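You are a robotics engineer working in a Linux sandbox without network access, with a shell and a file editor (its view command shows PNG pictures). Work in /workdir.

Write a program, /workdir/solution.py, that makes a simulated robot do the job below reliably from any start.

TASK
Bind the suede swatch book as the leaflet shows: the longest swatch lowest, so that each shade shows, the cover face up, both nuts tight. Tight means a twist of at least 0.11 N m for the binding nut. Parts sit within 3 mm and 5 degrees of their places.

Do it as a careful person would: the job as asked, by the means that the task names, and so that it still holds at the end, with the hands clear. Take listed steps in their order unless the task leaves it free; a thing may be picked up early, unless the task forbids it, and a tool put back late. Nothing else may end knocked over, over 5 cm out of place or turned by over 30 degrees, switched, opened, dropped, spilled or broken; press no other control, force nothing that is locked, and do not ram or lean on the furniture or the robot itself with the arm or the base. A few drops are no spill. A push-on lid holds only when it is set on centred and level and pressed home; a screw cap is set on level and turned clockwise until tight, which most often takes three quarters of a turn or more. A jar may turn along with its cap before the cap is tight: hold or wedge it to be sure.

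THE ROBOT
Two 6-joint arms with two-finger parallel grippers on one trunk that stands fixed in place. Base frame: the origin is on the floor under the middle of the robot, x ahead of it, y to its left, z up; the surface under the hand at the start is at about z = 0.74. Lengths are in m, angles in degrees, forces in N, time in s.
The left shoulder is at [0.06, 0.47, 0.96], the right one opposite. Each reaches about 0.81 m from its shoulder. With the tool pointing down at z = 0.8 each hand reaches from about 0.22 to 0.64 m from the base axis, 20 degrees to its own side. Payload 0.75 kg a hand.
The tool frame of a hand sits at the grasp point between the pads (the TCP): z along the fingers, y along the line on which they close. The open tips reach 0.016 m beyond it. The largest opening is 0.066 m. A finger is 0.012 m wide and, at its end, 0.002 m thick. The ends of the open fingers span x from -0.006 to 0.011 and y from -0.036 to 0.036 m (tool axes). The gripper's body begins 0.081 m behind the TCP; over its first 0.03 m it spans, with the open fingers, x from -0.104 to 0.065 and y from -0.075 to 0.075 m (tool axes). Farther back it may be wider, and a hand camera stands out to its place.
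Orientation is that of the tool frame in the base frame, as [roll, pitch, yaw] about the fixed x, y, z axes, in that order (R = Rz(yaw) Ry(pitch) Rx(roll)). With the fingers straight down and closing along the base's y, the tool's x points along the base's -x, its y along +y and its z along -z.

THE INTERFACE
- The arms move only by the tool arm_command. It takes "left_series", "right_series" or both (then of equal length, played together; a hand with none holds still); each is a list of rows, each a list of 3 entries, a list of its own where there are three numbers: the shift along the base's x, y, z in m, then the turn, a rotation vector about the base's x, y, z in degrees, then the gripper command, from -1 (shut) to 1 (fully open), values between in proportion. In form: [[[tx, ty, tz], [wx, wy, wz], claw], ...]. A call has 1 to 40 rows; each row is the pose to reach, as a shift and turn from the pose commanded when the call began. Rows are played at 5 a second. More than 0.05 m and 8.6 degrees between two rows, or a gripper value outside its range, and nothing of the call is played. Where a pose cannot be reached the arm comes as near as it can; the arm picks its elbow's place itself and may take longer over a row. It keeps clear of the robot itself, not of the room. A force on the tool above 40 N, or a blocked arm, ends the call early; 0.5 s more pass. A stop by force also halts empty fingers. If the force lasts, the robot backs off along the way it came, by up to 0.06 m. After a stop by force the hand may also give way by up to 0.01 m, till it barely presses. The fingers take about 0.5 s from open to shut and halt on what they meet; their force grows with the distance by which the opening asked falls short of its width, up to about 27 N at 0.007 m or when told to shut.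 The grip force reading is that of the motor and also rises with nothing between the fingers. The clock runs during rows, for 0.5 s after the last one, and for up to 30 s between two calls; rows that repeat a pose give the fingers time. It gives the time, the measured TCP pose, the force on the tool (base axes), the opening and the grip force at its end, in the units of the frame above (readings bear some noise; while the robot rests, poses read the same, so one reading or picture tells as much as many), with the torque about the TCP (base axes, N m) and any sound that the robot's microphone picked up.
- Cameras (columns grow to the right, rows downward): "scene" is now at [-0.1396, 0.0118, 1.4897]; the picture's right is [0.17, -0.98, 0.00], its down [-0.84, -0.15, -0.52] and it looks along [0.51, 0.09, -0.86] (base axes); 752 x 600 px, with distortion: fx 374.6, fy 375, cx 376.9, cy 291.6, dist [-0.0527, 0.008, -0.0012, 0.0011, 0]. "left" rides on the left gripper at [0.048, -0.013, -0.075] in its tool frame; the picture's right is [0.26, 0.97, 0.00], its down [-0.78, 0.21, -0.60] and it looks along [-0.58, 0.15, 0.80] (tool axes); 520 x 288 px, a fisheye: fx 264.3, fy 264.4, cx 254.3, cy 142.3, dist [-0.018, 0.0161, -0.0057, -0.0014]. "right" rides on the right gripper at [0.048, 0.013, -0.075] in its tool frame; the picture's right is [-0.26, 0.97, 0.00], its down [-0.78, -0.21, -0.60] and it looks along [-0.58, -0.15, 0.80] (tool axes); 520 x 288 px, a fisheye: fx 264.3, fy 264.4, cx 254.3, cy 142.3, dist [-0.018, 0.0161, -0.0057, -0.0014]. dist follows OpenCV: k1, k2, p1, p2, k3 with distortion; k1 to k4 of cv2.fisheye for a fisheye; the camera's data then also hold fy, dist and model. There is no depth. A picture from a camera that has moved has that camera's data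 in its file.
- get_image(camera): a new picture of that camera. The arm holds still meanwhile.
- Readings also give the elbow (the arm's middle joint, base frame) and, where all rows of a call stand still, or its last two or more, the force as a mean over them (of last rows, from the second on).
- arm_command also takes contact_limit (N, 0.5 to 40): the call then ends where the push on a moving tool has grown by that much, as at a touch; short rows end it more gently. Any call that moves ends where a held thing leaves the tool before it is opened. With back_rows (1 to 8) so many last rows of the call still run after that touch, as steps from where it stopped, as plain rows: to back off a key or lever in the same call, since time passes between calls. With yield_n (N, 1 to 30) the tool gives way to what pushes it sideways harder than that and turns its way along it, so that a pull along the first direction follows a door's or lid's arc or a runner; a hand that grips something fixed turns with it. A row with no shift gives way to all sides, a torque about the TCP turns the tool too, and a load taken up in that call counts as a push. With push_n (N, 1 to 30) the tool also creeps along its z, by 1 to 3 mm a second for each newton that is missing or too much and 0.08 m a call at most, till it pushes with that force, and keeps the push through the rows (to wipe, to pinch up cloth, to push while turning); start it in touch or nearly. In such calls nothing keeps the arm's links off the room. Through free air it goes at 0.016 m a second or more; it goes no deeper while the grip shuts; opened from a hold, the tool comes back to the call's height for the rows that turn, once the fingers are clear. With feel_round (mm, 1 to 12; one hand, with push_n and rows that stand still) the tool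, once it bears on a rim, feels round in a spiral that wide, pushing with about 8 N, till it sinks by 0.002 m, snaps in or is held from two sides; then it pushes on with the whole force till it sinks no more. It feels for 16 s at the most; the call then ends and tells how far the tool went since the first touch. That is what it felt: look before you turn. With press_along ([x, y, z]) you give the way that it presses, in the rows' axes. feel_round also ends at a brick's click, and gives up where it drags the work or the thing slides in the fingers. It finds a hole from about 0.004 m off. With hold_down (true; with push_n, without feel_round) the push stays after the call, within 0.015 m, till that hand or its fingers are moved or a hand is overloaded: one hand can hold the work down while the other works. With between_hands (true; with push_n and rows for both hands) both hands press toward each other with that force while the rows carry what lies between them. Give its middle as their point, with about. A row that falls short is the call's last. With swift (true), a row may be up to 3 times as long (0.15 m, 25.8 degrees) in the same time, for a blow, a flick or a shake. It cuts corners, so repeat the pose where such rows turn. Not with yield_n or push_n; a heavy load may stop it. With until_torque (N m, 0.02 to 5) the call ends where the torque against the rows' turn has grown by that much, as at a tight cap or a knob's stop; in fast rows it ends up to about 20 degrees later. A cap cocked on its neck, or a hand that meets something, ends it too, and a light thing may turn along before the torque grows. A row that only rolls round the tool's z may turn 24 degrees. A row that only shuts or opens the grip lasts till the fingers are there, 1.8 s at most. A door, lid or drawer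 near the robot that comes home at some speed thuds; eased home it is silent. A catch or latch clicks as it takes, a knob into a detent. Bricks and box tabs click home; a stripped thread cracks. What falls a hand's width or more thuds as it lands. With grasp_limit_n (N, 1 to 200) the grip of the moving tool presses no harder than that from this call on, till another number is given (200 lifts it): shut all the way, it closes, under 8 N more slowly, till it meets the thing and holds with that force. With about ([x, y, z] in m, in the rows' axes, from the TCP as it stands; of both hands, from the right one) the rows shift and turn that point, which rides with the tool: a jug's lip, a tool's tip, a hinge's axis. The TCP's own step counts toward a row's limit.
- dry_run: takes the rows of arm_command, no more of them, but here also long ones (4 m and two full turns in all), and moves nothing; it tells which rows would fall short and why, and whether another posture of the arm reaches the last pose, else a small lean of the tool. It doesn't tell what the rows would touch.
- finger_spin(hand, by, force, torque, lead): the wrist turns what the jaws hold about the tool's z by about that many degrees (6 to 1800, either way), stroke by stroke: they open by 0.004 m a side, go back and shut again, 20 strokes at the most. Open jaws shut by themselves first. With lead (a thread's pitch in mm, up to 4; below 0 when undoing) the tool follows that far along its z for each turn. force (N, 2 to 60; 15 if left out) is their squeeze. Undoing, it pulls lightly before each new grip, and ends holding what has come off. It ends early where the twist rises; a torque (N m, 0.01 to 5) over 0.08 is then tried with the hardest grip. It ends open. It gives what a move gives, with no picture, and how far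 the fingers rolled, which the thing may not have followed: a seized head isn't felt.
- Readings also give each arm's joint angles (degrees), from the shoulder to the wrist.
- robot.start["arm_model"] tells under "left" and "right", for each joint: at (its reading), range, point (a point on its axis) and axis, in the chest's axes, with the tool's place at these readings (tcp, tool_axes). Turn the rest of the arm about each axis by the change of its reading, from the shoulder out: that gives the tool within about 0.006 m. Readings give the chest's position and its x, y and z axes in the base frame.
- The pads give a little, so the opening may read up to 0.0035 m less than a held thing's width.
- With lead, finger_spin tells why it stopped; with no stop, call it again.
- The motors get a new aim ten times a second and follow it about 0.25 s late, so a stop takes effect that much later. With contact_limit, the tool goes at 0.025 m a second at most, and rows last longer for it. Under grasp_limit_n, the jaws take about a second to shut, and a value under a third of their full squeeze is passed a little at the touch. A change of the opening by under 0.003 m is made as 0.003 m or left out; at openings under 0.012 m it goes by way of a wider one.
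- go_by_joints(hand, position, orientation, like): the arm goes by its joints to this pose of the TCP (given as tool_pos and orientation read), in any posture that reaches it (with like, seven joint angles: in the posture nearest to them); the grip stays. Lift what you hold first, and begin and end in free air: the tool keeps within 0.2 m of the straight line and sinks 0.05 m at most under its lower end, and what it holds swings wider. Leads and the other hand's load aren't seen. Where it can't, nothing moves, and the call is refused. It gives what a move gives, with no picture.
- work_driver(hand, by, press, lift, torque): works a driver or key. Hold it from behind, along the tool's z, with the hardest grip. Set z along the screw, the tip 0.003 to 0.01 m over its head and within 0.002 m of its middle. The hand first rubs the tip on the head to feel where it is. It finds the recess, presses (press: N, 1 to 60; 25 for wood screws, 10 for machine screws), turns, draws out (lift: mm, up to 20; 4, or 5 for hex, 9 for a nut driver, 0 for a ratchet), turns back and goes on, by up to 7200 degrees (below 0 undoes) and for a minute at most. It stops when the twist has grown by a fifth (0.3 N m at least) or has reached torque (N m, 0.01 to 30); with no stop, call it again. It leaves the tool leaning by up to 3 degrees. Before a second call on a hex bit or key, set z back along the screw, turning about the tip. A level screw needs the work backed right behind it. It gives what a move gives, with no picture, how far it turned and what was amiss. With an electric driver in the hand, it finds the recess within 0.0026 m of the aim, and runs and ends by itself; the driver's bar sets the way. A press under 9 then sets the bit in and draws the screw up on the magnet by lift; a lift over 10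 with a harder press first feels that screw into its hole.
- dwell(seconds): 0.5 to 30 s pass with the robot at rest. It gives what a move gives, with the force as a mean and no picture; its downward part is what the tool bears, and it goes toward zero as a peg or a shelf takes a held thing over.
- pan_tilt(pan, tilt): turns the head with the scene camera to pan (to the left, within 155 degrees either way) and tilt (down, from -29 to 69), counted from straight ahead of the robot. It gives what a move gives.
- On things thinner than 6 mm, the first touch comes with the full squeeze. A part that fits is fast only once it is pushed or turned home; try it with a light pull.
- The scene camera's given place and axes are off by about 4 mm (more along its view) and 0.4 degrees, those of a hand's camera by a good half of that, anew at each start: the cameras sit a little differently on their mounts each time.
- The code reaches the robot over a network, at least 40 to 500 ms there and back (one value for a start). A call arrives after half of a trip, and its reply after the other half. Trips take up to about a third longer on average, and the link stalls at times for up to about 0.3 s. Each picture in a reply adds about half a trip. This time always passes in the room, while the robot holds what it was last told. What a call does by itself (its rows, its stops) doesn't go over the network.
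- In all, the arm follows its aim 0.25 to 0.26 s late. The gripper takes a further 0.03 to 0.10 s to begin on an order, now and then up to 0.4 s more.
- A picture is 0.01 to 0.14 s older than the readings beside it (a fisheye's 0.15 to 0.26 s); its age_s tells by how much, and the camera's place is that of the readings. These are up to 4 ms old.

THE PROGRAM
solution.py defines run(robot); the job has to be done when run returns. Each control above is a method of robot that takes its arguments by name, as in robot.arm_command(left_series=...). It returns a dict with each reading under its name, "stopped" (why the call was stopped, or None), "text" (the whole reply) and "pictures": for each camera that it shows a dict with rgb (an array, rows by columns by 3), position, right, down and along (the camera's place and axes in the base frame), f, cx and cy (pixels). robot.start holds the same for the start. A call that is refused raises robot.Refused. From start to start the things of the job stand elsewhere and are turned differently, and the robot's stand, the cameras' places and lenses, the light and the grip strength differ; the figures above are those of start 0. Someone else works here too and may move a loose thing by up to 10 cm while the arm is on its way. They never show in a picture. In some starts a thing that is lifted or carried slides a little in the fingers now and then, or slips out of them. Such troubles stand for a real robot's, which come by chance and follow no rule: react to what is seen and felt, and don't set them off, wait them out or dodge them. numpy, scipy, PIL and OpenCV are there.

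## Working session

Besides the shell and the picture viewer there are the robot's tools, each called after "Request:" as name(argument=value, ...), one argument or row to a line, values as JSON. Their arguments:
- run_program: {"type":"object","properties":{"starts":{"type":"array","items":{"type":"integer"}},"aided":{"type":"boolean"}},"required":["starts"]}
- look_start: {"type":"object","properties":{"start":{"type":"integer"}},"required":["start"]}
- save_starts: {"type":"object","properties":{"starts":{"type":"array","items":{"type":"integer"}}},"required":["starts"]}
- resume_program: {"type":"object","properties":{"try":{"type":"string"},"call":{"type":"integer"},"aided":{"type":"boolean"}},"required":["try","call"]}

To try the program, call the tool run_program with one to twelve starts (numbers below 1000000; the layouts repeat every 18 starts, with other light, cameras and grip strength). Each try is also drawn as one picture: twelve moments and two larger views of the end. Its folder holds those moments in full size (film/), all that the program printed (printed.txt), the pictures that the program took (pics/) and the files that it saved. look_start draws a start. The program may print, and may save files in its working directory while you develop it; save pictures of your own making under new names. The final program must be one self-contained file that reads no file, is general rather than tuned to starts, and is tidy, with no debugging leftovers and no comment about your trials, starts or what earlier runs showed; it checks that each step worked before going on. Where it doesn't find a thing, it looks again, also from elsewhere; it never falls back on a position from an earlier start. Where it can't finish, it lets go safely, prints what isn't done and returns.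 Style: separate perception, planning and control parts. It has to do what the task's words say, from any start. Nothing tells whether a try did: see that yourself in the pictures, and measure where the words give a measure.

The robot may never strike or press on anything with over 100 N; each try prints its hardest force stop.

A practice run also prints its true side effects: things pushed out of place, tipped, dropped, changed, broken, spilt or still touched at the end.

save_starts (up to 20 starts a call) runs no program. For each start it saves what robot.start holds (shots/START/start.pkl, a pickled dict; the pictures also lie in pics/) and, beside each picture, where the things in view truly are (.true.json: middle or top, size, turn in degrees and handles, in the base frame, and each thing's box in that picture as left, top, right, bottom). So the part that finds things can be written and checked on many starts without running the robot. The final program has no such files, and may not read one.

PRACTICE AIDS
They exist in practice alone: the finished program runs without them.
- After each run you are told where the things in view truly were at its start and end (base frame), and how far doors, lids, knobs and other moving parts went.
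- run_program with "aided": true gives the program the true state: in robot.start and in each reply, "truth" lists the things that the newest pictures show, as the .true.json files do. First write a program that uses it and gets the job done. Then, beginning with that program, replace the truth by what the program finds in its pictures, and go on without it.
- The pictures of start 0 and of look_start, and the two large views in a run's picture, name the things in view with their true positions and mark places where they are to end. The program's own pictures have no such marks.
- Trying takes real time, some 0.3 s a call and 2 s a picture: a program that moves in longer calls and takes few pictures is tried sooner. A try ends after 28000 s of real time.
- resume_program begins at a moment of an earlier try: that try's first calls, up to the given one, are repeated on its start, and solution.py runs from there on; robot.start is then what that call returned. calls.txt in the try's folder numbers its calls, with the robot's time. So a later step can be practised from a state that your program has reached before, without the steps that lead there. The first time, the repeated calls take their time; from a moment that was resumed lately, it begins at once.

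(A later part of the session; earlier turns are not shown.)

```bash
cd /workdir; cat src/d_shapes.py src/e_survey.py
```

```text
# ======================================================================================
# Perception: the shapes of the parts and of the fingers
# ======================================================================================

HOLE_X = (-0.023, 0.023)     # the holes and the posts, along a part's x
HOLE_RADIUS = 0.0035
POST_RADIUS = 0.003
POST_HEIGHT = 0.0458
NUT_RADIUS = 0.0096
NUT_HEIGHT = 0.012
BRASS = (0.62, 0.47, 0.16)
LEAFLET_SIZE = (0.42, 0.29)
LEAFLET_LEAN = 0.31          # how far back it lies for each unit of height
LEFT_EDGE, RIGHT_EDGE, HEAD_EDGE, TAIL_EDGE, FIRST, SECOND = range(6)      # the last two: holes or posts


class Flat:
    """A flat part. Its frame lies on its top face, midway between the holes, with x toward the tail.

    Its colour is given relative to the bare mat's; rest is the height at which it is laid out.
    """

    def __init__(self, name, length, colour, rest=MAT_Z + 0.0157, width=0.045, thick=0.0035, head=0.037, bevel=0.0):
        self.name, self.length, self.colour = name, length, np.array(colour, float)
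        self.rest, self.width, self.thick, self.bevel = rest, width, thick, bevel
        self.head, self.tail, self.middle = -head, length - head, length / 2 - head

    def reversed(self, frame):
        """The frame that the part would have on the same spot, with its ends exchanged."""
        return frame @ flat_pose(2 * self.middle, 0, 0, np.pi)

    def apart(self, first, second):
        """How far apart the part's corners are in two frames, whichever way round it lies."""
        corners = apply(first, self.corners())
        return min(np.linalg.norm(apply(end, self.corners()) - corners, axis=1).max() for end in (second, self.reversed(second)))

    def corners(self):
        return np.array([[x, y, 0] for x, y in ((self.head, self.width / 2), (self.tail, self.width / 2),
                                               (self.tail, -self.width / 2), (self.head, -self.width / 2))])

    def sides(self, eye):
        a, b, c, d = self.corners()
        rows = np.vstack([stroke(a, b, (0, 1, 0), LEFT_EDGE), stroke(d, c, (0, -1, 0), RIGHT_EDGE),
                          stroke(a, d, (-1, 0, 0), HEAD_EDGE, 2), stroke(b, c, (1, 0, 0), TAIL_EDGE, 2)])
        return self._with_walls(rows, eye)

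    def fixings(self, eye):
        angles = np.arange(16) * np.pi / 8
        return self._with_walls(np.vstack([arc((x, 0, 0), HOLE_RADIUS, angles, FIRST + n, hole=True)
                                           for n, x in enumerate(HOLE_X)]), eye)

    def _with_walls(self, rows, eye):
        """Where a wall shows, the outline is its lower rim, and is less sure."""
        facing = ((eye - rows[:, :3]) * rows[:, 6:9]).sum(1) / eye[2]
        rows[:, :3] -= self.bevel * rows[:, 6:9] * (facing <= 0.1)[:, None]
        rows[facing > 0.1 * bool(self.bevel), 2] -= self.thick
        rows[facing > 0.1, 9] *= 0.3
        return rows

    def outline(self, eye):
        return np.vstack([self.sides(eye), self.fixings(eye)])


class Board(Flat):
    """The flat part that has posts where the others have holes."""

    def fixings(self, eye):
        return np.vstack([post_outline(post, POST_HEIGHT - self.thick, eye) for post in (0, 1)])


BOARD = Board('back board', 0.180, (0.31, 0.32, 0.34), rest=MAT_Z, thick=0.005)
SWATCHES = [Flat('brown swatch', 0.176, (0.51, 0.39, 0.33)), Flat('red swatch', 0.164, (0.74, 0.37, 0.37)),
            Flat('orange swatch', 0.152, (0.83, 0.52, 0.29)), Flat('beige swatch', 0.140, (0.99, 0.90, 0.77)),
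            Flat('green swatch', 0.128, (0.43, 0.53, 0.39)), Flat('blue swatch', 0.116, (0.32, 0.39, 0.57)),
            Flat('grey swatch', 0.104, (0.73, 0.74, 0.77))]
COVER = Flat('front cover', 0.092, (0.28, 0.28, 0.31))
TITLE_X = COVER.tail - 0.009
PLATE = Flat('binding plate', 0.068, BRASS, rest=MAT_Z + 0.015, width=0.020, thick=0.004, head=0.034, bevel=0.0005)
PILE = [BOARD] + SWATCHES + [COVER, PLATE]       # the book, from the bottom up
NUT = SimpleNamespace(name='nut', width=2 * NUT_RADIUS)


def top_of(part):
    """The height of a part's top face in the book. The book's frame is the board's, but down on the mat."""
    return sum(lower.thick for lower in PILE[:PILE.index(part) + 1])


def post_outline(post, height, eye):
    """Post 0 or 1, in the frame of a part above which it stands this high."""
    return np.vstack([cylinder(eye, (HOLE_X[post], 0), POST_RADIUS, height - 0.001, 0.003, FIRST + post),
                      arc((HOLE_X[post], 0, height), POST_RADIUS - 0.001, np.arange(12) * np.pi / 6, FIRST + post)])


def book_outline(top, posts):
    """The outline of the book and of its bare posts, in the frame of the part that lies uppermost."""
    def outline(eye):
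        rows = [top.sides(eye)] + [post_outline(post, POST_HEIGHT - top_of(top), eye) for post in posts]
        if top is PLATE:
            rows.append(COVER.sides(eye + [0, 0, PLATE.thick]))
            rows[-1][:, 2] -= PLATE.thick
        return np.vstack(rows)
    return outline


def leaflet_outline(eye):
    """The leaflet, in a frame at the middle of its foot with x to the back."""
    (wide, high), back = LEAFLET_SIZE, LEAFLET_SIZE[1] * LEAFLET_LEAN
    a, b, c, d = (0, wide / 2, 0), (back, wide / 2, high), (back, -wide / 2, high), (0, -wide / 2, 0)
    return np.vstack([stroke(a, b, (0, 1, 0), 0, 1, 0.012), stroke(b, c, (0, 0, 1), 1, 1, 0.012),
                      stroke(d, c, (0, -1, 0), 2, 1, 0.012)])


def nut_outline(eye):
    """A nut, in a frame at the middle of its underside."""
    toward = np.arctan2(eye[1], eye[0])
    half = np.arccos(min(1.0, NUT_RADIUS / np.hypot(eye[0], eye[1])))
    dome = arc((0, 0, NUT_HEIGHT - 0.002), NUT_RADIUS - 0.0004, toward + np.linspace(half, 2 * np.pi - half, 24), 0)
    return np.vstack([dome, arc((0, 0, 0), NUT_RADIUS, toward + np.linspace(-half, half, int(14 * half)), 1)])


def finger_corners(opening, side):
    """A fingertip's two corners, and a point up each of the edges that run from them, in the tool's frame."""
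    corners = np.array([[0.0097, 0.0002, 0.0169], [-0.0003, -0.0001, 0.0162],
                        [0.0152, 0.0133, -0.0117], [-0.0130, 0.0033, -0.0199]])
    return (corners + [0, opening / 2, 0]) * [1, side, 1]


def fingers_outline(opening):
    rows = []
    for side in (-1, 1):
        near, far, outer, back = finger_corners(opening, side)
        rows += [stroke(near, far, (0, 0, 1), side + 1, 2, 0.001), stroke(far, back, (-1, 0, 0), side + 1),
                 stroke(near, outer, (0.5, 0.5 * side, 0.7), side + 1)]
    return np.vstack(rows)


def hide_fingers(view, tool, opening):
    reach = np.linspace(0, 1, 10)[:, None]
    for side in (-1, 1):
        near, far, outer, back = finger_corners(opening, side)
        rim = np.vstack([near + 2.6 * (outer - near) * reach[::-1], far + 2.4 * (back - far) * reach])
        pixels = view.pixels(apply(tool, rim))
        wide = pixels[0] + 600 * (pixels[0] - pixels[1]) / np.linalg.norm(pixels[0] - pixels[1])
        shape = np.vstack([pixels, pixels[-1] + [0, 600], wide]).round().astype(np.int32)
        cv2.fillPoly(view.hidden, [shape], 255)
        cv2.polylines(view.hidden, [shape], True, 255, 3)
    view.fingers = view.hidden.copy()


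def hide_load(view, part, frame):
    if part is NUT:
        rim = nut_outline(apply(inverse(frame), view.pose[:3, 3]))[:, :3]
    else:
        corners = part.corners()
        rim = np.vstack([np.linspace(a, b, 12) for a, b in zip(corners, np.roll(corners, -1, 0))])
    shape = view.pixels(apply(frame, rim)).round().astype(np.int32)
    cv2.fillPoly(view.hidden, [shape], 255)
    cv2.polylines(view.hidden, [shape], True, 255, 7)


# ======================================================================================
# Perception: finding things by their colours in a wide picture
# ======================================================================================

PLAUSIBLE, SURE = 0.38, 0.6      # merits of a sighting, which run from 0 to 1


def shade_of(colours):
    """Lightness, redness and blueness."""
    log = np.log(np.asarray(colours, np.float32) + 0.02)
    return np.stack([log.mean(-1), log[..., 0] - log[..., 1], log[..., 2] - log[..., 1]], -1)


def likeness(shades, colour, leeway=1.0):
    """How well shades agree with a colour, from 0 to 1. Brass gleams, so only its hue counts."""
    if np.array_equal(colour, BRASS):
        red, yellow = shades[..., 1], -shades[..., 2]
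        return np.clip((yellow - 0.25) / 0.3, 0, 1) * np.exp(-((red - 0.26 * yellow) / 0.13) ** 2)
    return np.exp(-(((shades - shade_of(colour)) / [0.24, 0.11, 0.11] / leeway) ** 2).sum(-1))


def sameness(shades, other):
    """How well shades agree with another one of the same picture, from 0 to 1. Dark ones are the noisier."""
    noise = np.array([0.07, 0.04, 0.04]) * (1 - 2 * np.minimum(other[..., :1], 0))
    return np.exp(-(((shades - other) / noise) ** 2).sum(-1))


def face_pattern(part, height=0.0, off=0.006):
    """Points on the plain portion of a part's face, and points just off each of its sides."""
    inset = min(off, 0.005)
    xs = np.linspace(part.head + inset, (TITLE_X - 0.005 if part is COVER else part.tail) - inset, 8)
    ys = np.linspace(-1, 1, 3) * (part.width / 2 - inset)
    beside = [lattice_of(xs, [side * (part.width / 2 + off)], [height]) for side in (-1, 1)]
    beyond = [lattice_of([x], ys, [height]) for x in (part.head - off, part.tail + off)]
    return lattice_of(xs, ys, [height]), beside + beyond


class Sighting:
    """The best of several searches for a thing."""

    def __init__(self):
        self.best, self.merit = None, 0.0

    def improve(self, search, *arguments):
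        if self.merit < SURE:
            found, merit = search(*arguments)
            if merit > self.merit:
                self.best, self.merit = found, merit

    @property
    def place(self):
        return self.best if self.merit > PLAUSIBLE else None


class Survey:
    """What one picture shows of the bench, to within a centimetre or so."""

    BENCH = lattice_of(np.arange(0.2, 0.8, 0.006), np.arange(-0.45, 0.7, 0.006), [MAT_Z])

    def __init__(self, view, leaflet=None):
        self.view = view
        pixels = view.pixels(self.BENCH)
        colours = view.sample(pixels[view.shows(pixels)])
        pale = colours[np.ptp(colours, axis=1) < 0.25 * colours.max(1)]
        level = np.percentile(pale.mean(1), 80) if len(pale) else 200
        white = pale[np.abs(pale.mean(1) / level - 1) < 0.1]
        self.shades = shade_of(view.smooth / (np.median(white, 0) if len(white) else level))
        self.leaflet = self._leaflet() if leaflet is None else leaflet

    def _shades(self, points):
        return self.view.sample(self.view.pixels(points), self.shades)

    def _like(self, points, colour):
        pixels = self.view.pixels(points)
        return likeness(self.view.sample(pixels, self.shades), colour) * self.view.shows(pixels)

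    def _leaflet(self):
        """The leaflet is a pale rectangle before a darker wall, with dark drawings along its foot."""
        rim = leaflet_outline(None)[::2]
        sides = [rim[:, :3] + off * rim[:, 6:9] for off in (-0.008, 0.008)]
        paper = cv2.morphologyEx(self.shades[..., 0], cv2.MORPH_CLOSE, np.ones((9, 9), np.uint8))
        drawing = lattice_of([0], np.linspace(-0.18, -0.06, 5), [0.04, 0.055])
        drawing[:, 0] = LEAFLET_LEAN * drawing[:, 2]
        best = np.array([0.63, 0.12, 0.0])
        for ticks, pitch in (((17, 34, 4), (0.008, 0.008, 0.04)), ((3, 3, 3), (0.003, 0.003, 0.012))):
            poses = best + lattice_of(*(np.arange(-n, n + 1) for n in ticks)) * pitch
            frames = flat_pose(poses[:, 0], poses[:, 1], MAT_Z, poses[:, 2])
            inner, outer = (self.view.sample(self.view.pixels(apply(frames, side)), paper) for side in sides)
            dark = -self._shades(apply(frames, drawing))[..., 0]
            best = poses[np.argmax(np.tanh((inner - outer) / 0.15).mean(1) + 0.3 * np.clip(dark / 0.7, 0, 1).mean(1))]
        guess = flat_pose(best[0], best[1], MAT_Z, best[2])
        return Fit([self.view], leaflet_outline, guess, (0.02, 0.02, 1e-4, 1e-4, 1e-4, 0.1), (5, 4, 3, 2)).frame

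    def _hidden_by_leaflet(self, points):
        eye, local = apply(inverse(self.leaflet), self.view.pose[:3, 3]), apply(inverse(self.leaflet), points)
        depth, eye_depth = (p[..., 0] - LEAFLET_LEAN * p[..., 2] + 0.008 for p in (local, eye))
        crossing = eye + (local - eye) * (eye_depth / (eye_depth - depth))[..., None]
        return (depth > 0) & (np.abs(crossing[..., 1]) < LEAFLET_SIZE[0] / 2 + 0.01)

    def _seeds(self, z, colour):
        points = self.BENCH + [0, 0, z - MAT_Z]
        like = self._like(points, colour) * ~self._hidden_by_leaflet(points)
        best = np.argsort(-like)[:2500]
        return points[best[like[best] > (0.4 if colour is BRASS else 0.15)]]

    def _search(self, seeds, middle, merit):
        """The frame of the best merit, of those whose point middle lies near a seed, and that merit."""
        def frames_of(poses):
            return flat_pose(poses[..., 0], poses[..., 1], 0, poses[..., 2]) @ shift(-middle)
        if len(seeds) == 0:
            return None, 0.0
        poses = np.unique(np.round(seeds * [1, 1, 0] / 0.012), axis=0) * 0.012
        turns, near = lattice_of([0], [0], np.arange(36) * np.pi / 18), lattice_of(*[np.arange(-2, 3)] * 3)
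        for steps, keep in ((turns, 40), (near * [0.003, 0.003, 0.04], 4), (near * [0.001, 0.001, 0.015], 1)):
            poses = poses[:, None] + steps
            merits = merit(frames_of(poses.reshape(-1, 3))).reshape(poses.shape[:2])
            best = np.argsort(-merits.max(1))[:keep]
            poses = poses[best, merits[best].argmax(1)]
        return frames_of(poses[0]), merits.max()

    def _brass(self, frames, points):
        """How much yellower than a neutral ground the picture is about the given points, from 0 to 1."""
        near = lattice_of([-0.003, 0, 0.003], [-0.003, 0, 0.003], [0])
        return np.clip(-self._shades(apply(frames, points)[..., None, :] + near)[..., 2].min(-1) / 0.5, 0, 1).mean(-1)

    def _title(self, frames):
        """How much the cover's gilt title shows, from 0 to 1."""
        shades = self._shades(apply(frames, lattice_of([TITLE_X], np.linspace(-0.014, 0.014, 5), [0])))
        return np.clip(-shades[..., 2] / 0.25, 0, 1).mean(-1)

    def marks(self, part, frames):
        """The evidence that the part's head end is where the frames have it, from 0 to 1."""
        if part is BOARD:
            return self._brass(frames, lattice_of(HOLE_X, [0], [0.01, 0.02, 0.03]))
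        if part is COVER:
            return self._title(frames)
        if part is PLATE:        # its ends are alike: the left one counts as its head
            return 0.5 - 0.1 * frames[..., 1, 0]
        between = self._shades(apply(frames, [[0, 0, 0]]))
        holes = [self._shades(apply(frames, lattice_of([x - 0.002, x, x + 0.002], [-0.002, 0, 0.002], [0]))) for x in HOLE_X]
        return 1 - np.mean([sameness(hole, between).min(-1) for hole in holes], 0)

    def merit(self, part, frames, off=0.006):
        """How well one colour, the part's, fills its outline in each of the frames, and no more than that."""
        face, around = face_pattern(part, 0, off)
        if part is PLATE:
            inside, *outside = (self._like(apply(frames, points), BRASS).mean(1) for points in [face] + around)
            return inside - 0.4 * np.max(outside, 0) - 0.6 * np.mean(outside, 0)
        pixels = self.view.pixels(apply(frames, face))
        shades = self.view.sample(pixels, self.shades)
        own = np.median(shades, 1, keepdims=True)
        inside = (sameness(shades, own) * self.view.shows(pixels)).mean(1)
        outside = [sameness(self._shades(apply(frames, side)), own).mean(1) for side in around]
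        marked = np.maximum(self.marks(part, frames), self.marks(part, part.reversed(frames)))
        return (likeness(own[:, 0], part.colour, 1.8) * (0.6 + 0.4 * marked)
                * (inside - 0.4 * np.max(outside, 0) - 0.6 * np.mean(outside, 0)))

    def flat(self, part, z):
        """The likeliest frame of a loose part whose top face is at about the height z, and its merit."""
        level = shift(z=z)
        frame, best = self._search(self._seeds(z, part.colour), part.middle, lambda frames: self.merit(part, frames @ level))
        if frame is None:
            return None, 0.0
        near = frame @ level @ steps_within(0.012, 0.006, pitch=0.0015)
        frame = np.average(near, 0, np.exp(self.merit(part, near) / 0.07))
        frame = Fit([self.view], part.sides, frame, (0.002, 0.002, 1e-4, 1e-4, 1e-4, 0.04), (2, 2)).frame
        return max(frame, part.reversed(frame), key=lambda end: self.marks(part, end)), best

    def book(self, top):
        """The likeliest frame of the book when the given part lies uppermost, and its merit."""
        if top is BOARD:
            frame, best = self.flat(BOARD, MAT_Z + BOARD.thick)
            return None if frame is None else levelled(frame, MAT_Z), best
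        pile = PILE[1:PILE.index(top) + 1]
        faces = [lattice_of([part.tail - 0.004], [-0.015, 0, 0.015], [MAT_Z + top_of(part)]) for part in pile[:-1]]
        faces.append(face_pattern(top, MAT_Z + top_of(top))[0])
        around = face_pattern(top, MAT_Z + top_of(top))[1]

        def merit(frames):
            like = [self._like(apply(frames, face), part.colour).mean(1) for part, face in zip(pile, faces)]
            outside = np.mean([self._like(apply(frames, side), top.colour).mean(1) for side in around], 0)
            return 0.5 * like[-1] + 0.5 * np.mean(like[:-1] or like, 0) - outside
        frame, best = self._search(self._seeds(MAT_Z + top_of(top), top.colour), top.middle, merit)
        if frame is None:
            return None, 0.0
        frame = frame @ shift(z=MAT_Z)
        ends = [frame, top.reversed(frame)] if len(pile) == 1 else [frame]
        return max(ends, key=lambda end: self._brass(end, lattice_of(HOLE_X, [0], [0.02, 0.03]))), best

    def bare(self, points):
        """How much the mat looks bare at the given points, from 0 to 1."""
        pixels = self.view.pixels(points)
        shades = self.view.sample(pixels, self.shades)
        shades[..., 0] = np.minimum(shades[..., 0] + 0.35, 0)
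        return likeness(shades, (0.98, 0.98, 0.98)) * self.view.shows(pixels) * ~self._hidden_by_leaflet(points)

    def nuts(self, count, book):
        """The frames of up to so many brass nuts that stand on the mat, and the merit of that list."""
        seeds = self._seeds(MAT_Z + 0.008, BRASS)
        spots = (seeds[:, None] + lattice_of([-0.002, 0, 0.002], [-0.002, 0, 0.002], [0])).reshape(-1, 3)
        circle = arc((0, 0, 0), 1, np.arange(12) * np.pi / 6, 0)[:, :3]
        inner = self._like(spots[:, None] + 0.005 * circle, BRASS).mean(1)
        rim = self._like(spots[:, None] + 0.018 * circle, BRASS).max(1)
        ground = np.sort(self.bare(spots[:, None] + 0.022 * circle), 1)[:, -6:].mean(1)
        merits, found = (inner - 0.7 * rim) * ground, []
        if book is not None:
            posts = self.view.pixels(apply(book, lattice_of(HOLE_X, [0], np.linspace(0, POST_HEIGHT, 6))))
            merits *= np.linalg.norm(spots[:, None] - self.view.on_level(posts, MAT_Z + 0.008), axis=2).min(1) > 0.018
        for index in np.argsort(-merits):
            apart = all(np.linalg.norm(spots[index] - spots[other]) > 0.017 for other in found)
            if merits[index] > 0.3 and apart and len(found) < count:
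                found.append(index)
        merit = min(merits[found], default=1.0) if len(found) == count else 0.1 * len(found)
        return [shift(*spots[index, :2], MAT_Z) for index in found], merit
```

```bash
cd /workdir; cat src/f_locate.py
```

```text
# ======================================================================================
# Perception: exact poses from a hand's camera
# ======================================================================================

LYING = (0.01, 0.01, 0.0005, 0.004, 0.004, 0.1)      # how far a fit may move a thing that lies level
ANY_WAY = (0.004, 0.003, 0.004, 0.06, 0.12, 0.06)    # one that may be tilted
ASLANT = (0.004, 0.004, 0.004, 0.15, 0.1, 0.06)      # and one that has fallen


def supported(fit, *demands):
    """Whether each demand, a least support and then its groups, is met."""
    return all(fit.support(*groups) >= least for least, *groups in demands)


def shows_flat(fit):
    """Both long edges have to show, and the holes or an end."""
    return (supported(fit, (0.3, LEFT_EDGE), (0.3, RIGHT_EDGE), (0.45, LEFT_EDGE, RIGHT_EDGE))
            and (supported(fit, (0.25, FIRST, SECOND)) or supported(fit, (0.6, HEAD_EDGE, TAIL_EDGE))))


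def find_flat(view, part, guess, reach):
    """A loose flat part within reach of guess, or None."""
    if reach:
        middle = shift(part.middle)
        steps = steps_within(reach, reach, yaw=0.1, pitch=max(0.0015, reach / 12))
        guess = likeliest([view], part.outline, guess, middle @ steps @ inverse(middle))
    for spread in (LYING, ANY_WAY):
        fit = Fit([view], part.outline, guess, spread, (7, 5, 4, 3, 2, 2))
        if shows_flat(fit) and (not reach or supported(fit, (0.12, FIRST, SECOND))):
            return fit.frame
    return None


def find_astray(surveys, part, guess):
    """A flat part near guess that may lie at any height and aslant, from surveys of unlike sides; or None."""
    random, middle = np.random.default_rng(0), shift(part.middle)
    frames = levelled(guess @ middle, MAT_Z + 0.022)[None]
    for scale, off in zip(0.7 ** np.arange(9), np.repeat([0.006, 0.004, 0.002], 3)):
        steps = random.normal(size=(4000, 6)) * [0.015, 0.015, 0.014, 0.2, 0.2, 0.15] * scale
        frames = frames[random.integers(len(frames), size=4000)] @ pose(Rotation.from_rotvec(steps[:, 3:]).as_matrix(), steps[:, :3])
        merits = np.mean([survey.merit(part, end, off=off) for survey in surveys
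                          for end in (frames @ inverse(middle), part.reversed(frames @ inverse(middle)))], 0)
        frames = frames[np.argsort(-merits)[:40]]
    views = [survey.view for survey in surveys]
    frame = Fit(views, part.sides, frames[0] @ inverse(middle), ASLANT).frame
    frame = max(frame, part.reversed(frame), key=lambda end: sum(survey.marks(part, end) for survey in surveys))
    fit = Fit(views, part.outline, frame, ASLANT, (4, 3, 2, 2))
    return fit.frame if merits.max() > 0.25 and shows_flat(fit) else None


def with_load(view):
    """The view with what the fingers hold no longer counted as being in the way."""
    view = copy.copy(view)
    view.hidden = view.fingers
    return view


def find_held(view, part, guess):
    """The flat part between the fingers, which may have slid or nodded there; or None."""
    view = with_load(view)
    fit = Fit([view], part.outline, guess, ANY_WAY)
    if not (shows_flat(fit) and fit.support(FIRST, SECOND) > 0.45):
        guess = likeliest([view], part.outline, guess, steps_within(0.015, 0, 0.003, nod=0.35), 2)
        fit = max(fit, Fit([view], part.outline, guess, ANY_WAY), key=lambda one: np.nan_to_num(one.support()))
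    return fit.frame if shows_flat(fit) else None


def find_book(views, top, guess, reach, posts=(0, 1)):
    """The book's frame when the given part lies uppermost and the given posts are bare, or None."""
    outline, guess = book_outline(top, posts), guess @ shift(z=top_of(top))
    steps = steps_within(reach, reach, yaw=min(0.12, 12 * reach), pitch=max(0.001, reach / 12))
    fit = Fit(views, outline, likeliest(views, outline, guess, steps), LYING, (5, 4, 3, 2, 2))
    ends = (0.35, HEAD_EDGE, TAIL_EDGE) if top is PLATE else (0.27, FIRST, SECOND)
    if not (supported(fit, (0.35, LEFT_EDGE, RIGHT_EDGE), ends, *((0.15, FIRST + post) for post in posts))
            or supported(fit, (0.5, LEFT_EDGE, RIGHT_EDGE), (0.5, HEAD_EDGE, TAIL_EDGE), (0.4, FIRST, SECOND))
            or supported(fit, (0.5, FIRST), (0.5, SECOND))):
        return None
    return levelled(fit.frame @ shift(z=(POST_HEIGHT - top_of(top)) / 2), MAT_Z)


def lies_in_book(view, part, book):
    """Whether a part that has been let go on the posts lies level and right down."""
    seat = book @ shift(z=top_of(part))
    fit = Fit([view], part.sides, seat, (0.001, 0.001, 0.003, 0.01, 0.05, 0.02))
    heights = apply(inverse(seat) @ fit.frame, lattice_of(HOLE_X, [0], [0]))[:, 2]
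    return supported(fit, (0.3, LEFT_EDGE, RIGHT_EDGE)) and heights.max() < 0.004


def find_nut(view, guess, reach):
    """A nut that stands at the height of guess, or None."""
    view = with_load(view)
    if reach:
        guess = likeliest([view], nut_outline, guess, steps_within(reach, reach, pitch=max(0.001, reach / 20)))
    fit = Fit([view], nut_outline, guess, (0.004, 0.004, 0.0002, 0.003, 0.003, 1e-4))
    return fit.frame if supported(fit, (0.3, 0), (0.42, 0, 1), (0.2, 1)) else None


def find_nut_on_post(views, tip):
    """The nut on the post whose tip is given, from views of unlike sides; or None."""
    guess = likeliest(views, nut_outline, tip @ shift(z=-0.005), steps_within(0.001, 0.001, 0.004, pitch=0.0005), 1.5)
    fit = Fit(views, nut_outline, guess, (0.0005, 0.0005, 0.001, 0.003, 0.003, 1e-4), (3, 2, 2))
    return shift(*fit.frame[:3, 3]) if supported(fit, (0.4, 0), (0.4, 0, 1)) else None
```

```bash
cd /workdir; cat src/h_plan.py
```

```text
# ======================================================================================
# Planning: what stands on the bench, and the room that a hand takes
# ======================================================================================

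TIP = np.array([0.0047, 0, 0.0165])      # midway between the fingertips, in the tool's frame
CARRY_Z = MAT_Z + POST_HEIGHT + 0.03     # fingertips and loads travel at least this high
HOPELESS = 60.0                          # a plan that costs more isn't tried
STROKE = np.radians(310)                 # how far the wrist rolls at one go
SPARE = 0.016                            # the jaws open this much wider than what they take


class Block:
    """A box between two corners in a frame; lean shears it along x as it rises."""

    def __init__(self, frame, low, high, lean=0.0):
        self.frame, self.low, self.high, self.lean = frame, np.array(low), np.array(high), lean

    def clearance(self, points):
        local = apply(inverse(self.frame), points)
        local[..., 0] -= self.lean * local[..., 2]
        return np.maximum(self.low - local, local - self.high).max(-1)

    def footprint(self):
        return apply(self.frame, lattice_of(*zip(self.low, self.high)))[:, :2]


ROBOT = Block(np.eye(4), (-1, -1, 0), (0.21, 1, 0.84))       # the arms keep their hands out of this


def flat_block(part, frame):
    return Block(frame, (part.head, -part.width / 2, -part.thick), (part.tail, part.width / 2, 0))


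def flat_points(part):
    return lattice_of(np.linspace(part.head, part.tail, 13), np.linspace(-0.5, 0.5, 3) * part.width, [-part.thick])


def stand_under(part, frame):
    """The base and the two rails on which a part is laid out."""
    middle = levelled(frame @ shift(part.middle), MAT_Z)
    length, width, rail, gauge = (0.17, 0.04, 0.0055, 0.0135) if part is PLATE else (0.09, 0.075, 0.01, 0.028)
    return [Block(middle, (-length / 2, -width / 2, 0), (length / 2, width / 2, 0.006))] + [
        Block(middle, (x - rail / 2, -width / 2, 0), (x + rail / 2, width / 2, part.rest - MAT_Z)) for x in (-gauge, gauge)]


def finger_points(opening):
    rows = []
    for side in (-1, 1):
        near, far, outer, back = finger_corners(opening, side)
        edges = np.vstack([np.linspace(near, far, 3), np.linspace(near, outer, 6), np.linspace(far, back, 6)])
        rows += [edges, edges + [0, side * 0.002, 0]]
    return np.vstack(rows)


BODY = np.vstack([lattice_of(np.linspace(-0.035, 0.035, 4), np.linspace(-0.075, 0.075, 8), [-0.075]),
                  lattice_of([-0.035, 0.035], [-0.075, 0.075], [-0.13]),
                  lattice_of(np.linspace(-0.11, -0.05, 4), [-0.025, 0, 0.025], [-0.081]),
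                  lattice_of([-0.11, 0.065], [-0.025, 0.025], [-0.135, -0.072]),
                  lattice_of([-0.04, 0.04], [-0.04, 0.04], [-0.2])])
EXTREMES = np.array([[0, -0.035, 0.016], [0, 0.035, 0.016], [-0.11, 0, -0.072], [0.065, 0, -0.072],
                     [0, -0.08, -0.075], [0, 0.08, -0.075]])


def hand_points(arm):
    """Points all over the hand and the flat part that it may hold, in the tool's frame."""
    load = [apply(arm.held[1], flat_points(arm.held[0]))] if arm.held and arm.held[0] in PILE else []
    return np.vstack([BODY, finger_points(arm.width)] + load)


def forearm_frame(arm, tool):
    """A frame at the elbow, with z toward the wrist."""
    _, axes, points = arm.kin.chain(arm.calibration.joints(tool) + arm.calibration.values[:6])
    along = (points[3] - points[2]) / arm.kin.fore
    return arm.calibration.stand @ pose(np.stack([np.cross(axes[2], along), axes[2], along], 1), points[2])


def arm_blocks(arm, tool):
    """Boxes round an arm from the elbow on, with its fingers shut."""
    return [Block(tool, (-0.02, -0.025, -0.08), (0.02, 0.025, 0.0)),
            Block(tool, (-0.11, -0.025, -0.135), (0.065, 0.025, -0.072)),
            Block(tool, (-0.035, -0.075, -0.135), (0.035, 0.075, -0.075)),
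            Block(tool, (-0.04, -0.04, -arm.kin.hand - 0.03), (0.04, 0.04, -0.135)),
            Block(forearm_frame(arm, tool), (-0.035, -0.035, 0), (0.035, 0.035, arm.kin.fore))]


class Bench:
    """Where things are believed to be, in the world frame."""

    def __init__(self):
        self.leaflet = self.book = None
        self.top = BOARD
        self.loose = {}          # the frames of the flat parts that aren't in the book or in a hand
        self.nuts = []           # those of the nuts on the mat
        self.capped = {}         # for each post with a nut on, the height of that nut's underside in the book
        self.stands = {}         # the blocks on which each flat part was laid out
        self.holder = []         # the blocks of an arm that holds the book down

    @property
    def unbound(self):
        """The flat parts that are still to go into the book, in their order."""
        return PILE[PILE.index(self.top) + 1:]

    @property
    def bare_posts(self):
        return [post for post in (0, 1) if post not in self.capped]

    def post_tip(self, post):
        return self.book @ shift(HOLE_X[post], 0, POST_HEIGHT)

    def note(self, part, frame):
        """Takes note of a thing that has been set down."""
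        if part is BOARD:
            self.book = levelled(frame, MAT_Z)
        elif part is NUT:
            self.nuts.append(shift(*frame[:2, 3], MAT_Z))
        else:
            self.loose[part] = frame

    def add_to_book(self, part, book):
        self.top, self.book = part, book
        self.loose.pop(part, None)

    def with_holder(self, blocks):
        bench = copy.copy(self)
        bench.holder = blocks
        return bench

    def shift_all_but_book(self, offset):
        self.leaflet = offset @ self.leaflet
        self.loose = {part: offset @ frame for part, frame in self.loose.items()}
        self.nuts = [offset @ nut for nut in self.nuts]
        for blocks in self.stands.values():
            for block in blocks:
                block.frame = offset @ block.frame

    def tall_blocks(self):
        wide, high = LEAFLET_SIZE
        return [Block(self.leaflet, (-0.005, -wide / 2, 0), (0.14, wide / 2, high), LEAFLET_LEAN),
                Block(self.leaflet, (0.135, -1, 0), (1, 1, 1))] + self.holder

    def book_blocks(self):
        """The posts first, then the pile."""
        if self.book is None:
            return []
        pile = PILE[:PILE.index(self.top) + 1]
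        posts = Block(self.book, (HOLE_X[0] - 0.009, -0.009, 0), (HOLE_X[1] + 0.009, 0.009, POST_HEIGHT + 0.005))
        return [posts] + [flat_block(part, self.book @ shift(z=top_of(part))) for part in pile]

    def blocks(self, without=None, book=True):
        """Everything that a hand must keep clear of, but for one flat part or nut."""
        blocks = self.tall_blocks() + [block for stand in self.stands.values() for block in stand]
        blocks += [flat_block(part, frame) for part, frame in self.loose.items() if part is not without]
        blocks += [Block(nut, (-0.01, -0.01, 0), (0.01, 0.01, NUT_HEIGHT)) for nut in self.nuts if nut is not without]
        return blocks + (self.book_blocks() if book else [])

    def bears(self, stand):
        """Whether a flat part lies over a stand."""
        return any(stand[0].clearance(levelled(frame @ shift(part.middle), MAT_Z)[:3, 3][None])[0] < 0.02
                   for part, frame in self.loose.items())

    def floor_under(self, part, frame):
        """The height of what a flat part would rest on, were it set down where frame is."""
        middle = apply(frame, [[part.middle, 0, 0]])
        blocks = [block for stand in self.stands.values() for block in stand[:1]]
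        over_stand = any(block.clearance(middle * [1, 1, 0] + [0, 0, MAT_Z + 0.003])[0] < 0 for block in blocks)
        return part.rest if over_stand else MAT_Z

    def on_table(self, points):
        """Which points lie among the things that are known to stand on the table."""
        known = [block for stand in self.stands.values() for block in stand] + self.book_blocks()
        hull = cv2.convexHull(np.vstack([block.footprint() for block in known]).astype(np.float32))[:, 0]
        edges, spokes = np.roll(hull, -1, 0) - hull, points[..., None, :2] - hull
        inside = (edges[:, 0] * spokes[..., 1] - edges[:, 1] * spokes[..., 0]) / np.linalg.norm(edges, axis=1)
        return inside.min(-1) > -0.015


def clearance(blocks, points):
    """The least room between some blocks and each set of points."""
    low, high = points.reshape(-1, 3).min(0), points.reshape(-1, 3).max(0)
    room = np.full(points.shape[:-2], 0.05)
    for block in blocks:
        corners = block.footprint()
        if (corners.min(0) < high[:2] + 0.05).all() and (corners.max(0) > low[:2] - 0.05).all():
            room = np.minimum(room, block.clearance(points).min(-1))
    return room


# ======================================================================================
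# Planning: grasps, places and ways
# ======================================================================================

def over(value, easy, scale):
    return (np.maximum(value - easy, 0) / scale) ** 2


def hand_pose(x, y, z, yaw, lean=0.0, cant=0.0):
    """The tool's pose for fingertips at x, y, z, with the camera toward yaw and the hand leaning away from it."""
    x, y, z, yaw, lean, cant = np.broadcast_arrays(x, y, z, yaw, lean, cant)
    rotation = about(2, yaw) @ about(0, cant) @ about(1, -lean) @ np.diag([1.0, -1, -1])
    return pose(rotation, np.stack([x, y, z], -1)) @ shift(*-TIP)


def posture_cost(arm, tools):
    """A stretched arm moves coarsely; a straight wrist, a joint near its limit or a hand near the robot is no better."""
    joints = arm.calibration.joints(tools)
    stretch, margin = arm.kin.stretch(joints + arm.calibration.values[:6]), arm.kin.margin(joints)
    cost = over(stretch, 0.5, 0.045) + over(-joints[..., 4], -0.8, 0.25) + over(-margin, -0.25, 0.1)
    room = ROBOT.clearance(apply(tools, EXTREMES)).min(-1)
    cost += over(-room, -0.02, 0.01) + sum(8 * np.exp(-((joints - bad) ** 2).sum(-1) / 0.3 ** 2) for bad in arm.shunned)
    return np.where((stretch < 0.594) & (margin > 0.1) & (joints[..., 4] > 0.33) & (room > 0), cost, np.inf)


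def crowding_cost(blocks, tools, opening):
    body, fingers = apply(tools, BODY), apply(tools, finger_points(opening))
    room = np.minimum(clearance(blocks, body), body[..., 2].min(-1) - MAT_Z)
    return (over(-room, -0.015, 0.006) + over(-clearance(blocks, fingers), -0.004, 0.0018)
            + over(-fingers[..., 2].min(-1), -MAT_Z, 0.0004))


def flat_grasps(part, places=None, shallow=(0, 1)):
    """Grasps across a flat part by its edges, in the part's frame, and how little each is liked.

    The fingertips of a shallow grasp stay clear of what the part lies on.
    """
    if places is None:
        places = [0] if part is PLATE else np.arange(-0.024, min(part.tail - 0.015, 0.065), 0.004)
    cants = np.radians([0, -6, 6, -12, 12] if part is PLATE else [0])
    x, yaw, lean, cant, shallow = lattice_of(places, [0, np.pi], np.radians([-10, 0, 10, 20, 25, 30]), cants, shallow).T
    skew = np.abs(np.sin(cant)) * part.width / 2
    depth = np.where(shallow, -0.0004 - 0.005 * np.abs(np.sin(lean)) - skew, 0.0012 + 0.4 * skew)
    ahead = -x * np.cos(yaw)
    cost = (((lean - 0.38) / 0.4) ** 2 + (cant / 0.15) ** 2 + (x / 0.05) ** 2 + ((x - part.middle) / 0.09) ** 2
            + over(ahead, 0.015, 0.02) + shallow * (3 + 1e5 * skew) + over(skew, 0, 0.001))
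    return hand_pose(x, 0, -part.thick - depth, yaw, lean, cant), cost


def best_transfer(bench, arms, part, frame, goal, book=True):
    """The cheapest (cost, arm, grasp) that takes a flat part from frame to goal; book says if it's in the way there."""
    grasps, liking = flat_grasps(part)
    opening, best = part.width + SPARE, (np.inf, None, None)
    here, there = bench.blocks(part, book=part is not BOARD), bench.blocks(part, book=book)
    for arm in arms:
        cost = liking + 0.5 * posture_cost(arm, frame @ grasps) + posture_cost(arm, goal @ grasps)
        able = np.isfinite(cost)
        if able.any():
            cost[able] += (crowding_cost(here, frame @ grasps[able], opening)
                           + crowding_cost(there, goal @ grasps[able], opening))
            best = min(best, (cost.min(), arm, grasps[np.argmin(cost)]), key=lambda option: option[0])
    return best


def seat_of(book, part):
    """Where a part is let go on the posts: a little above its place, for the fingertips reach below it."""
    return book @ shift(z=top_of(part) + 0.005)


def best_binding(bench, arms, part, frame):
    """The cheapest (cost, arm, grasp, frame) that takes a flat part to the posts; the plate fits either way round."""
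    ends = [frame, part.reversed(frame)] if part is PLATE else [frame]
    options = [(*best_transfer(bench, arms, part, end, seat_of(bench.book, part), book=False), end) for end in ends]
    return options[0] if options[0][0] < 10 else min(options, key=lambda option: option[0])


def free_frames(bench, part, book=True):
    """Frames in which a flat part could lie on the mat with room to spare, and how much room."""
    x, y, yaw = lattice_of(np.arange(0.27, 0.56, 0.012), np.arange(-0.2, 0.4, 0.012), np.arange(24) * np.pi / 12).T
    frames = flat_pose(x, y, MAT_Z + part.thick, yaw)
    frames = frames[bench.on_table(apply(frames, part.corners())).all(1)]
    points = apply(frames, flat_points(part) + [0, 0, 0.002])
    room = clearance([Block(block.frame, block.low - [0, 0, 0.03], block.high + [0, 0, 0.03], block.lean)
                      for block in bench.blocks(part, book)], points)
    return frames[room > 0.012], room[room > 0.012]


def free_stands(bench, part):
    """Frames in which a flat part could lie on an empty stand of its kind."""
    empty = [stand[0].frame for owner, stand in bench.stands.items()
             if (owner is PLATE) == (part is PLATE) and not bench.bears(stand)]
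    return [spot @ flat_pose(0, 0, part.rest - MAT_Z + part.thick, yaw) @ shift(-part.middle)
            for spot in empty for yaw in (0, np.pi)]


def best_staging(bench, arms, part, frame):
    """(arm, grasp, goal) that sets a flat part down where it can be taken to the posts from, or None."""
    on_mat, _ = free_frames(bench, part)
    grasps, liking = flat_grasps(part, [0.0], [1])
    reach = sum(np.minimum((liking + posture_cost(arm, on_mat[:, None] @ grasps)).min(1), 50) for arm in arms)
    best, least = None, HOPELESS
    for goal in free_stands(bench, part) + list(on_mat[np.argsort(reach)[:60:4]]):
        cost, arm, grasp = best_transfer(bench, arms, part, frame, goal)
        if cost < least:
            cost += best_binding(bench, arms, part, goal)[0]
            if cost < least:
                best, least = (arm, grasp, goal), cost
    return best


def best_viewpoints(bench, arms, place):
    """An arm, and two poses of it for looks down at a place from unlike sides."""
    yaw, lean = lattice_of(np.arange(12) * np.pi / 6, [0.35, 0.0]).T
    off = 0.067 - 0.09 * lean
    tools = hand_pose(place[0] + off * np.cos(yaw), place[1] + off * np.sin(yaw), CARRY_Z + 0.02, yaw, lean)
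    eyes = (tools @ arms[0].calibration.mount)[:, :3, 3]
    alike = over(-np.linalg.norm(eyes - eyes[:, None], axis=2), -0.07, 0.015)
    single = crowding_cost(bench.blocks(), tools, Arm.OPENING) + (lean == 0)
    costs = np.array([posture_cost(arm, tools) + single for arm in arms])
    pairs = 1.01 * costs[:, :, None] + costs[:, None, :] + alike
    arm, first, second = np.unravel_index(np.argmin(pairs), pairs.shape)
    return arms[arm], tools[[first, second]]


def side_viewpoint(bench, arm, over_posts):
    """A tool pose near the one given, from which the camera sees both posts past the fingers and their load."""
    x, y, z, yaw = lattice_of(np.arange(-0.075, 0.076, 0.015), np.arange(-0.105, 0.106, 0.015), [0.03, 0.05, 0.07],
                              np.radians([0, -30, 30, -60, 60])).T
    tools = bench.book @ flat_pose(x, y, z, yaw) @ inverse(bench.book) @ over_posts
    into_camera = inverse(tools @ arm.calibration.mount) @ bench.book
    low = top_of(bench.top)

    def hidden(points):
        return 1 - arm.last_view.shows(arm.last_view.image_of(apply(into_camera, points)), 5).mean(1)
    around_posts = lattice_of([-0.031, -0.015, 0.015, 0.031], [-0.008, 0.008], [(low + POST_HEIGHT) / 2, POST_HEIGHT])
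    edges = lattice_of(np.linspace(-0.04, 0.05, 7), [-0.026, 0.026], [low])
    swing = np.abs(arm.calibration.joints(tools) - arm.calibration.joints(over_posts)).max(1)
    cost = (30 * hidden(around_posts) + 6 * hidden(edges) + (x ** 2 + y ** 2 + z ** 2) / 0.1 ** 2 + yaw ** 2
            + 0.3 * posture_cost(arm, tools) + over(swing, 1.4, 0.05) + 3 * ~bench.on_table(tools[:, :3, 3]))
    best = np.argsort(cost)[:200]
    halfway = bench.book @ flat_pose(x / 2, y / 2, z / 2, yaw / 2)[best] @ inverse(bench.book) @ over_posts
    room = np.minimum(*(clearance(bench.tall_blocks(), apply(way, hand_points(arm))) for way in (tools[best], halfway)))
    return tools[best[np.argmin(cost[best] + over(-room, -0.025, 0.005))]]


def way_between(arm, start, end, winding, pull_in, rise, count=41):
    """Tool poses along which the wrist swings round the shoulder while the hand keeps its lean."""
    s = np.linspace(0, 1, count)
    bulge = np.sin(np.pi * s)
    headings = [np.arctan2(tool[1, 1], tool[0, 1]) for tool in (start, end)]
    leans = [about(2, -heading) @ tool[:3, :3] for heading, tool in zip(headings, (start, end))]
    sweep = wrap(headings[1] - headings[0]) + 2 * np.pi * winding
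    easing = Rotation.from_rotvec(s[:, None] * turn_of(leans[1] @ leans[0].T)).as_matrix()
    rotations = about(2, headings[0] + s * sweep) @ easing @ leans[0]
    first, last = (complex(*(tool[:3, 3] - arm.kin.hand * tool[:3, 2] - arm.kin.shoulder)[:2]) for tool in (start, end))
    wrist = ((abs(first) + s * (abs(last) - abs(first)) - pull_in * bulge)
             * np.exp(1j * (np.angle(first) + s * np.angle(last / first))))
    places = np.stack([wrist.real, wrist.imag, 0 * s], 1) + arm.kin.shoulder + arm.kin.hand * rotations[:, :, 2]
    places[:, 2] = start[2, 3] + s * (end[2, 3] - start[2, 3]) + rise * bulge
    return pose(rotations, places)


def best_way(bench, arm, end):
    """Joints along a way through free air to the given tool pose, or None."""
    points, best, least = hand_points(arm), None, np.inf
    for winding, pull_in, rise in lattice_of([0, -1, 1], [0, 0.06, 0.13, -0.06], [0.01, 0.06, 0.14]):
        tools = way_between(arm, arm.tool, end, winding, pull_in, rise)
        joints = arm.calibration.joints(tools)
        if np.abs(np.diff(joints, axis=0)).max() > 0.6 or arm.kin.margin(joints[3:]).min() < 0.02:
            continue
        room = np.minimum(clearance(bench.tall_blocks() + bench.book_blocks()[:1], apply(tools, points)),
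                          ROBOT.clearance(apply(tools, EXTREMES)).min(-1))
        wanted = np.minimum(0.025, min(room[0], room[-1]) + 0.04 * np.sin(np.linspace(0, np.pi, len(room))))
        cost = over(wanted - room, 0, 0.004).max() + 8 * abs(pull_in) + 8 * rise + over(-joints[:, 4].min(), -0.5, 0.2)
        if arm.held:
            cost += 3 * np.mean(~bench.on_table(tools[:, :3, 3]))
        if cost < least:
            best, least = joints, cost
    return best
```

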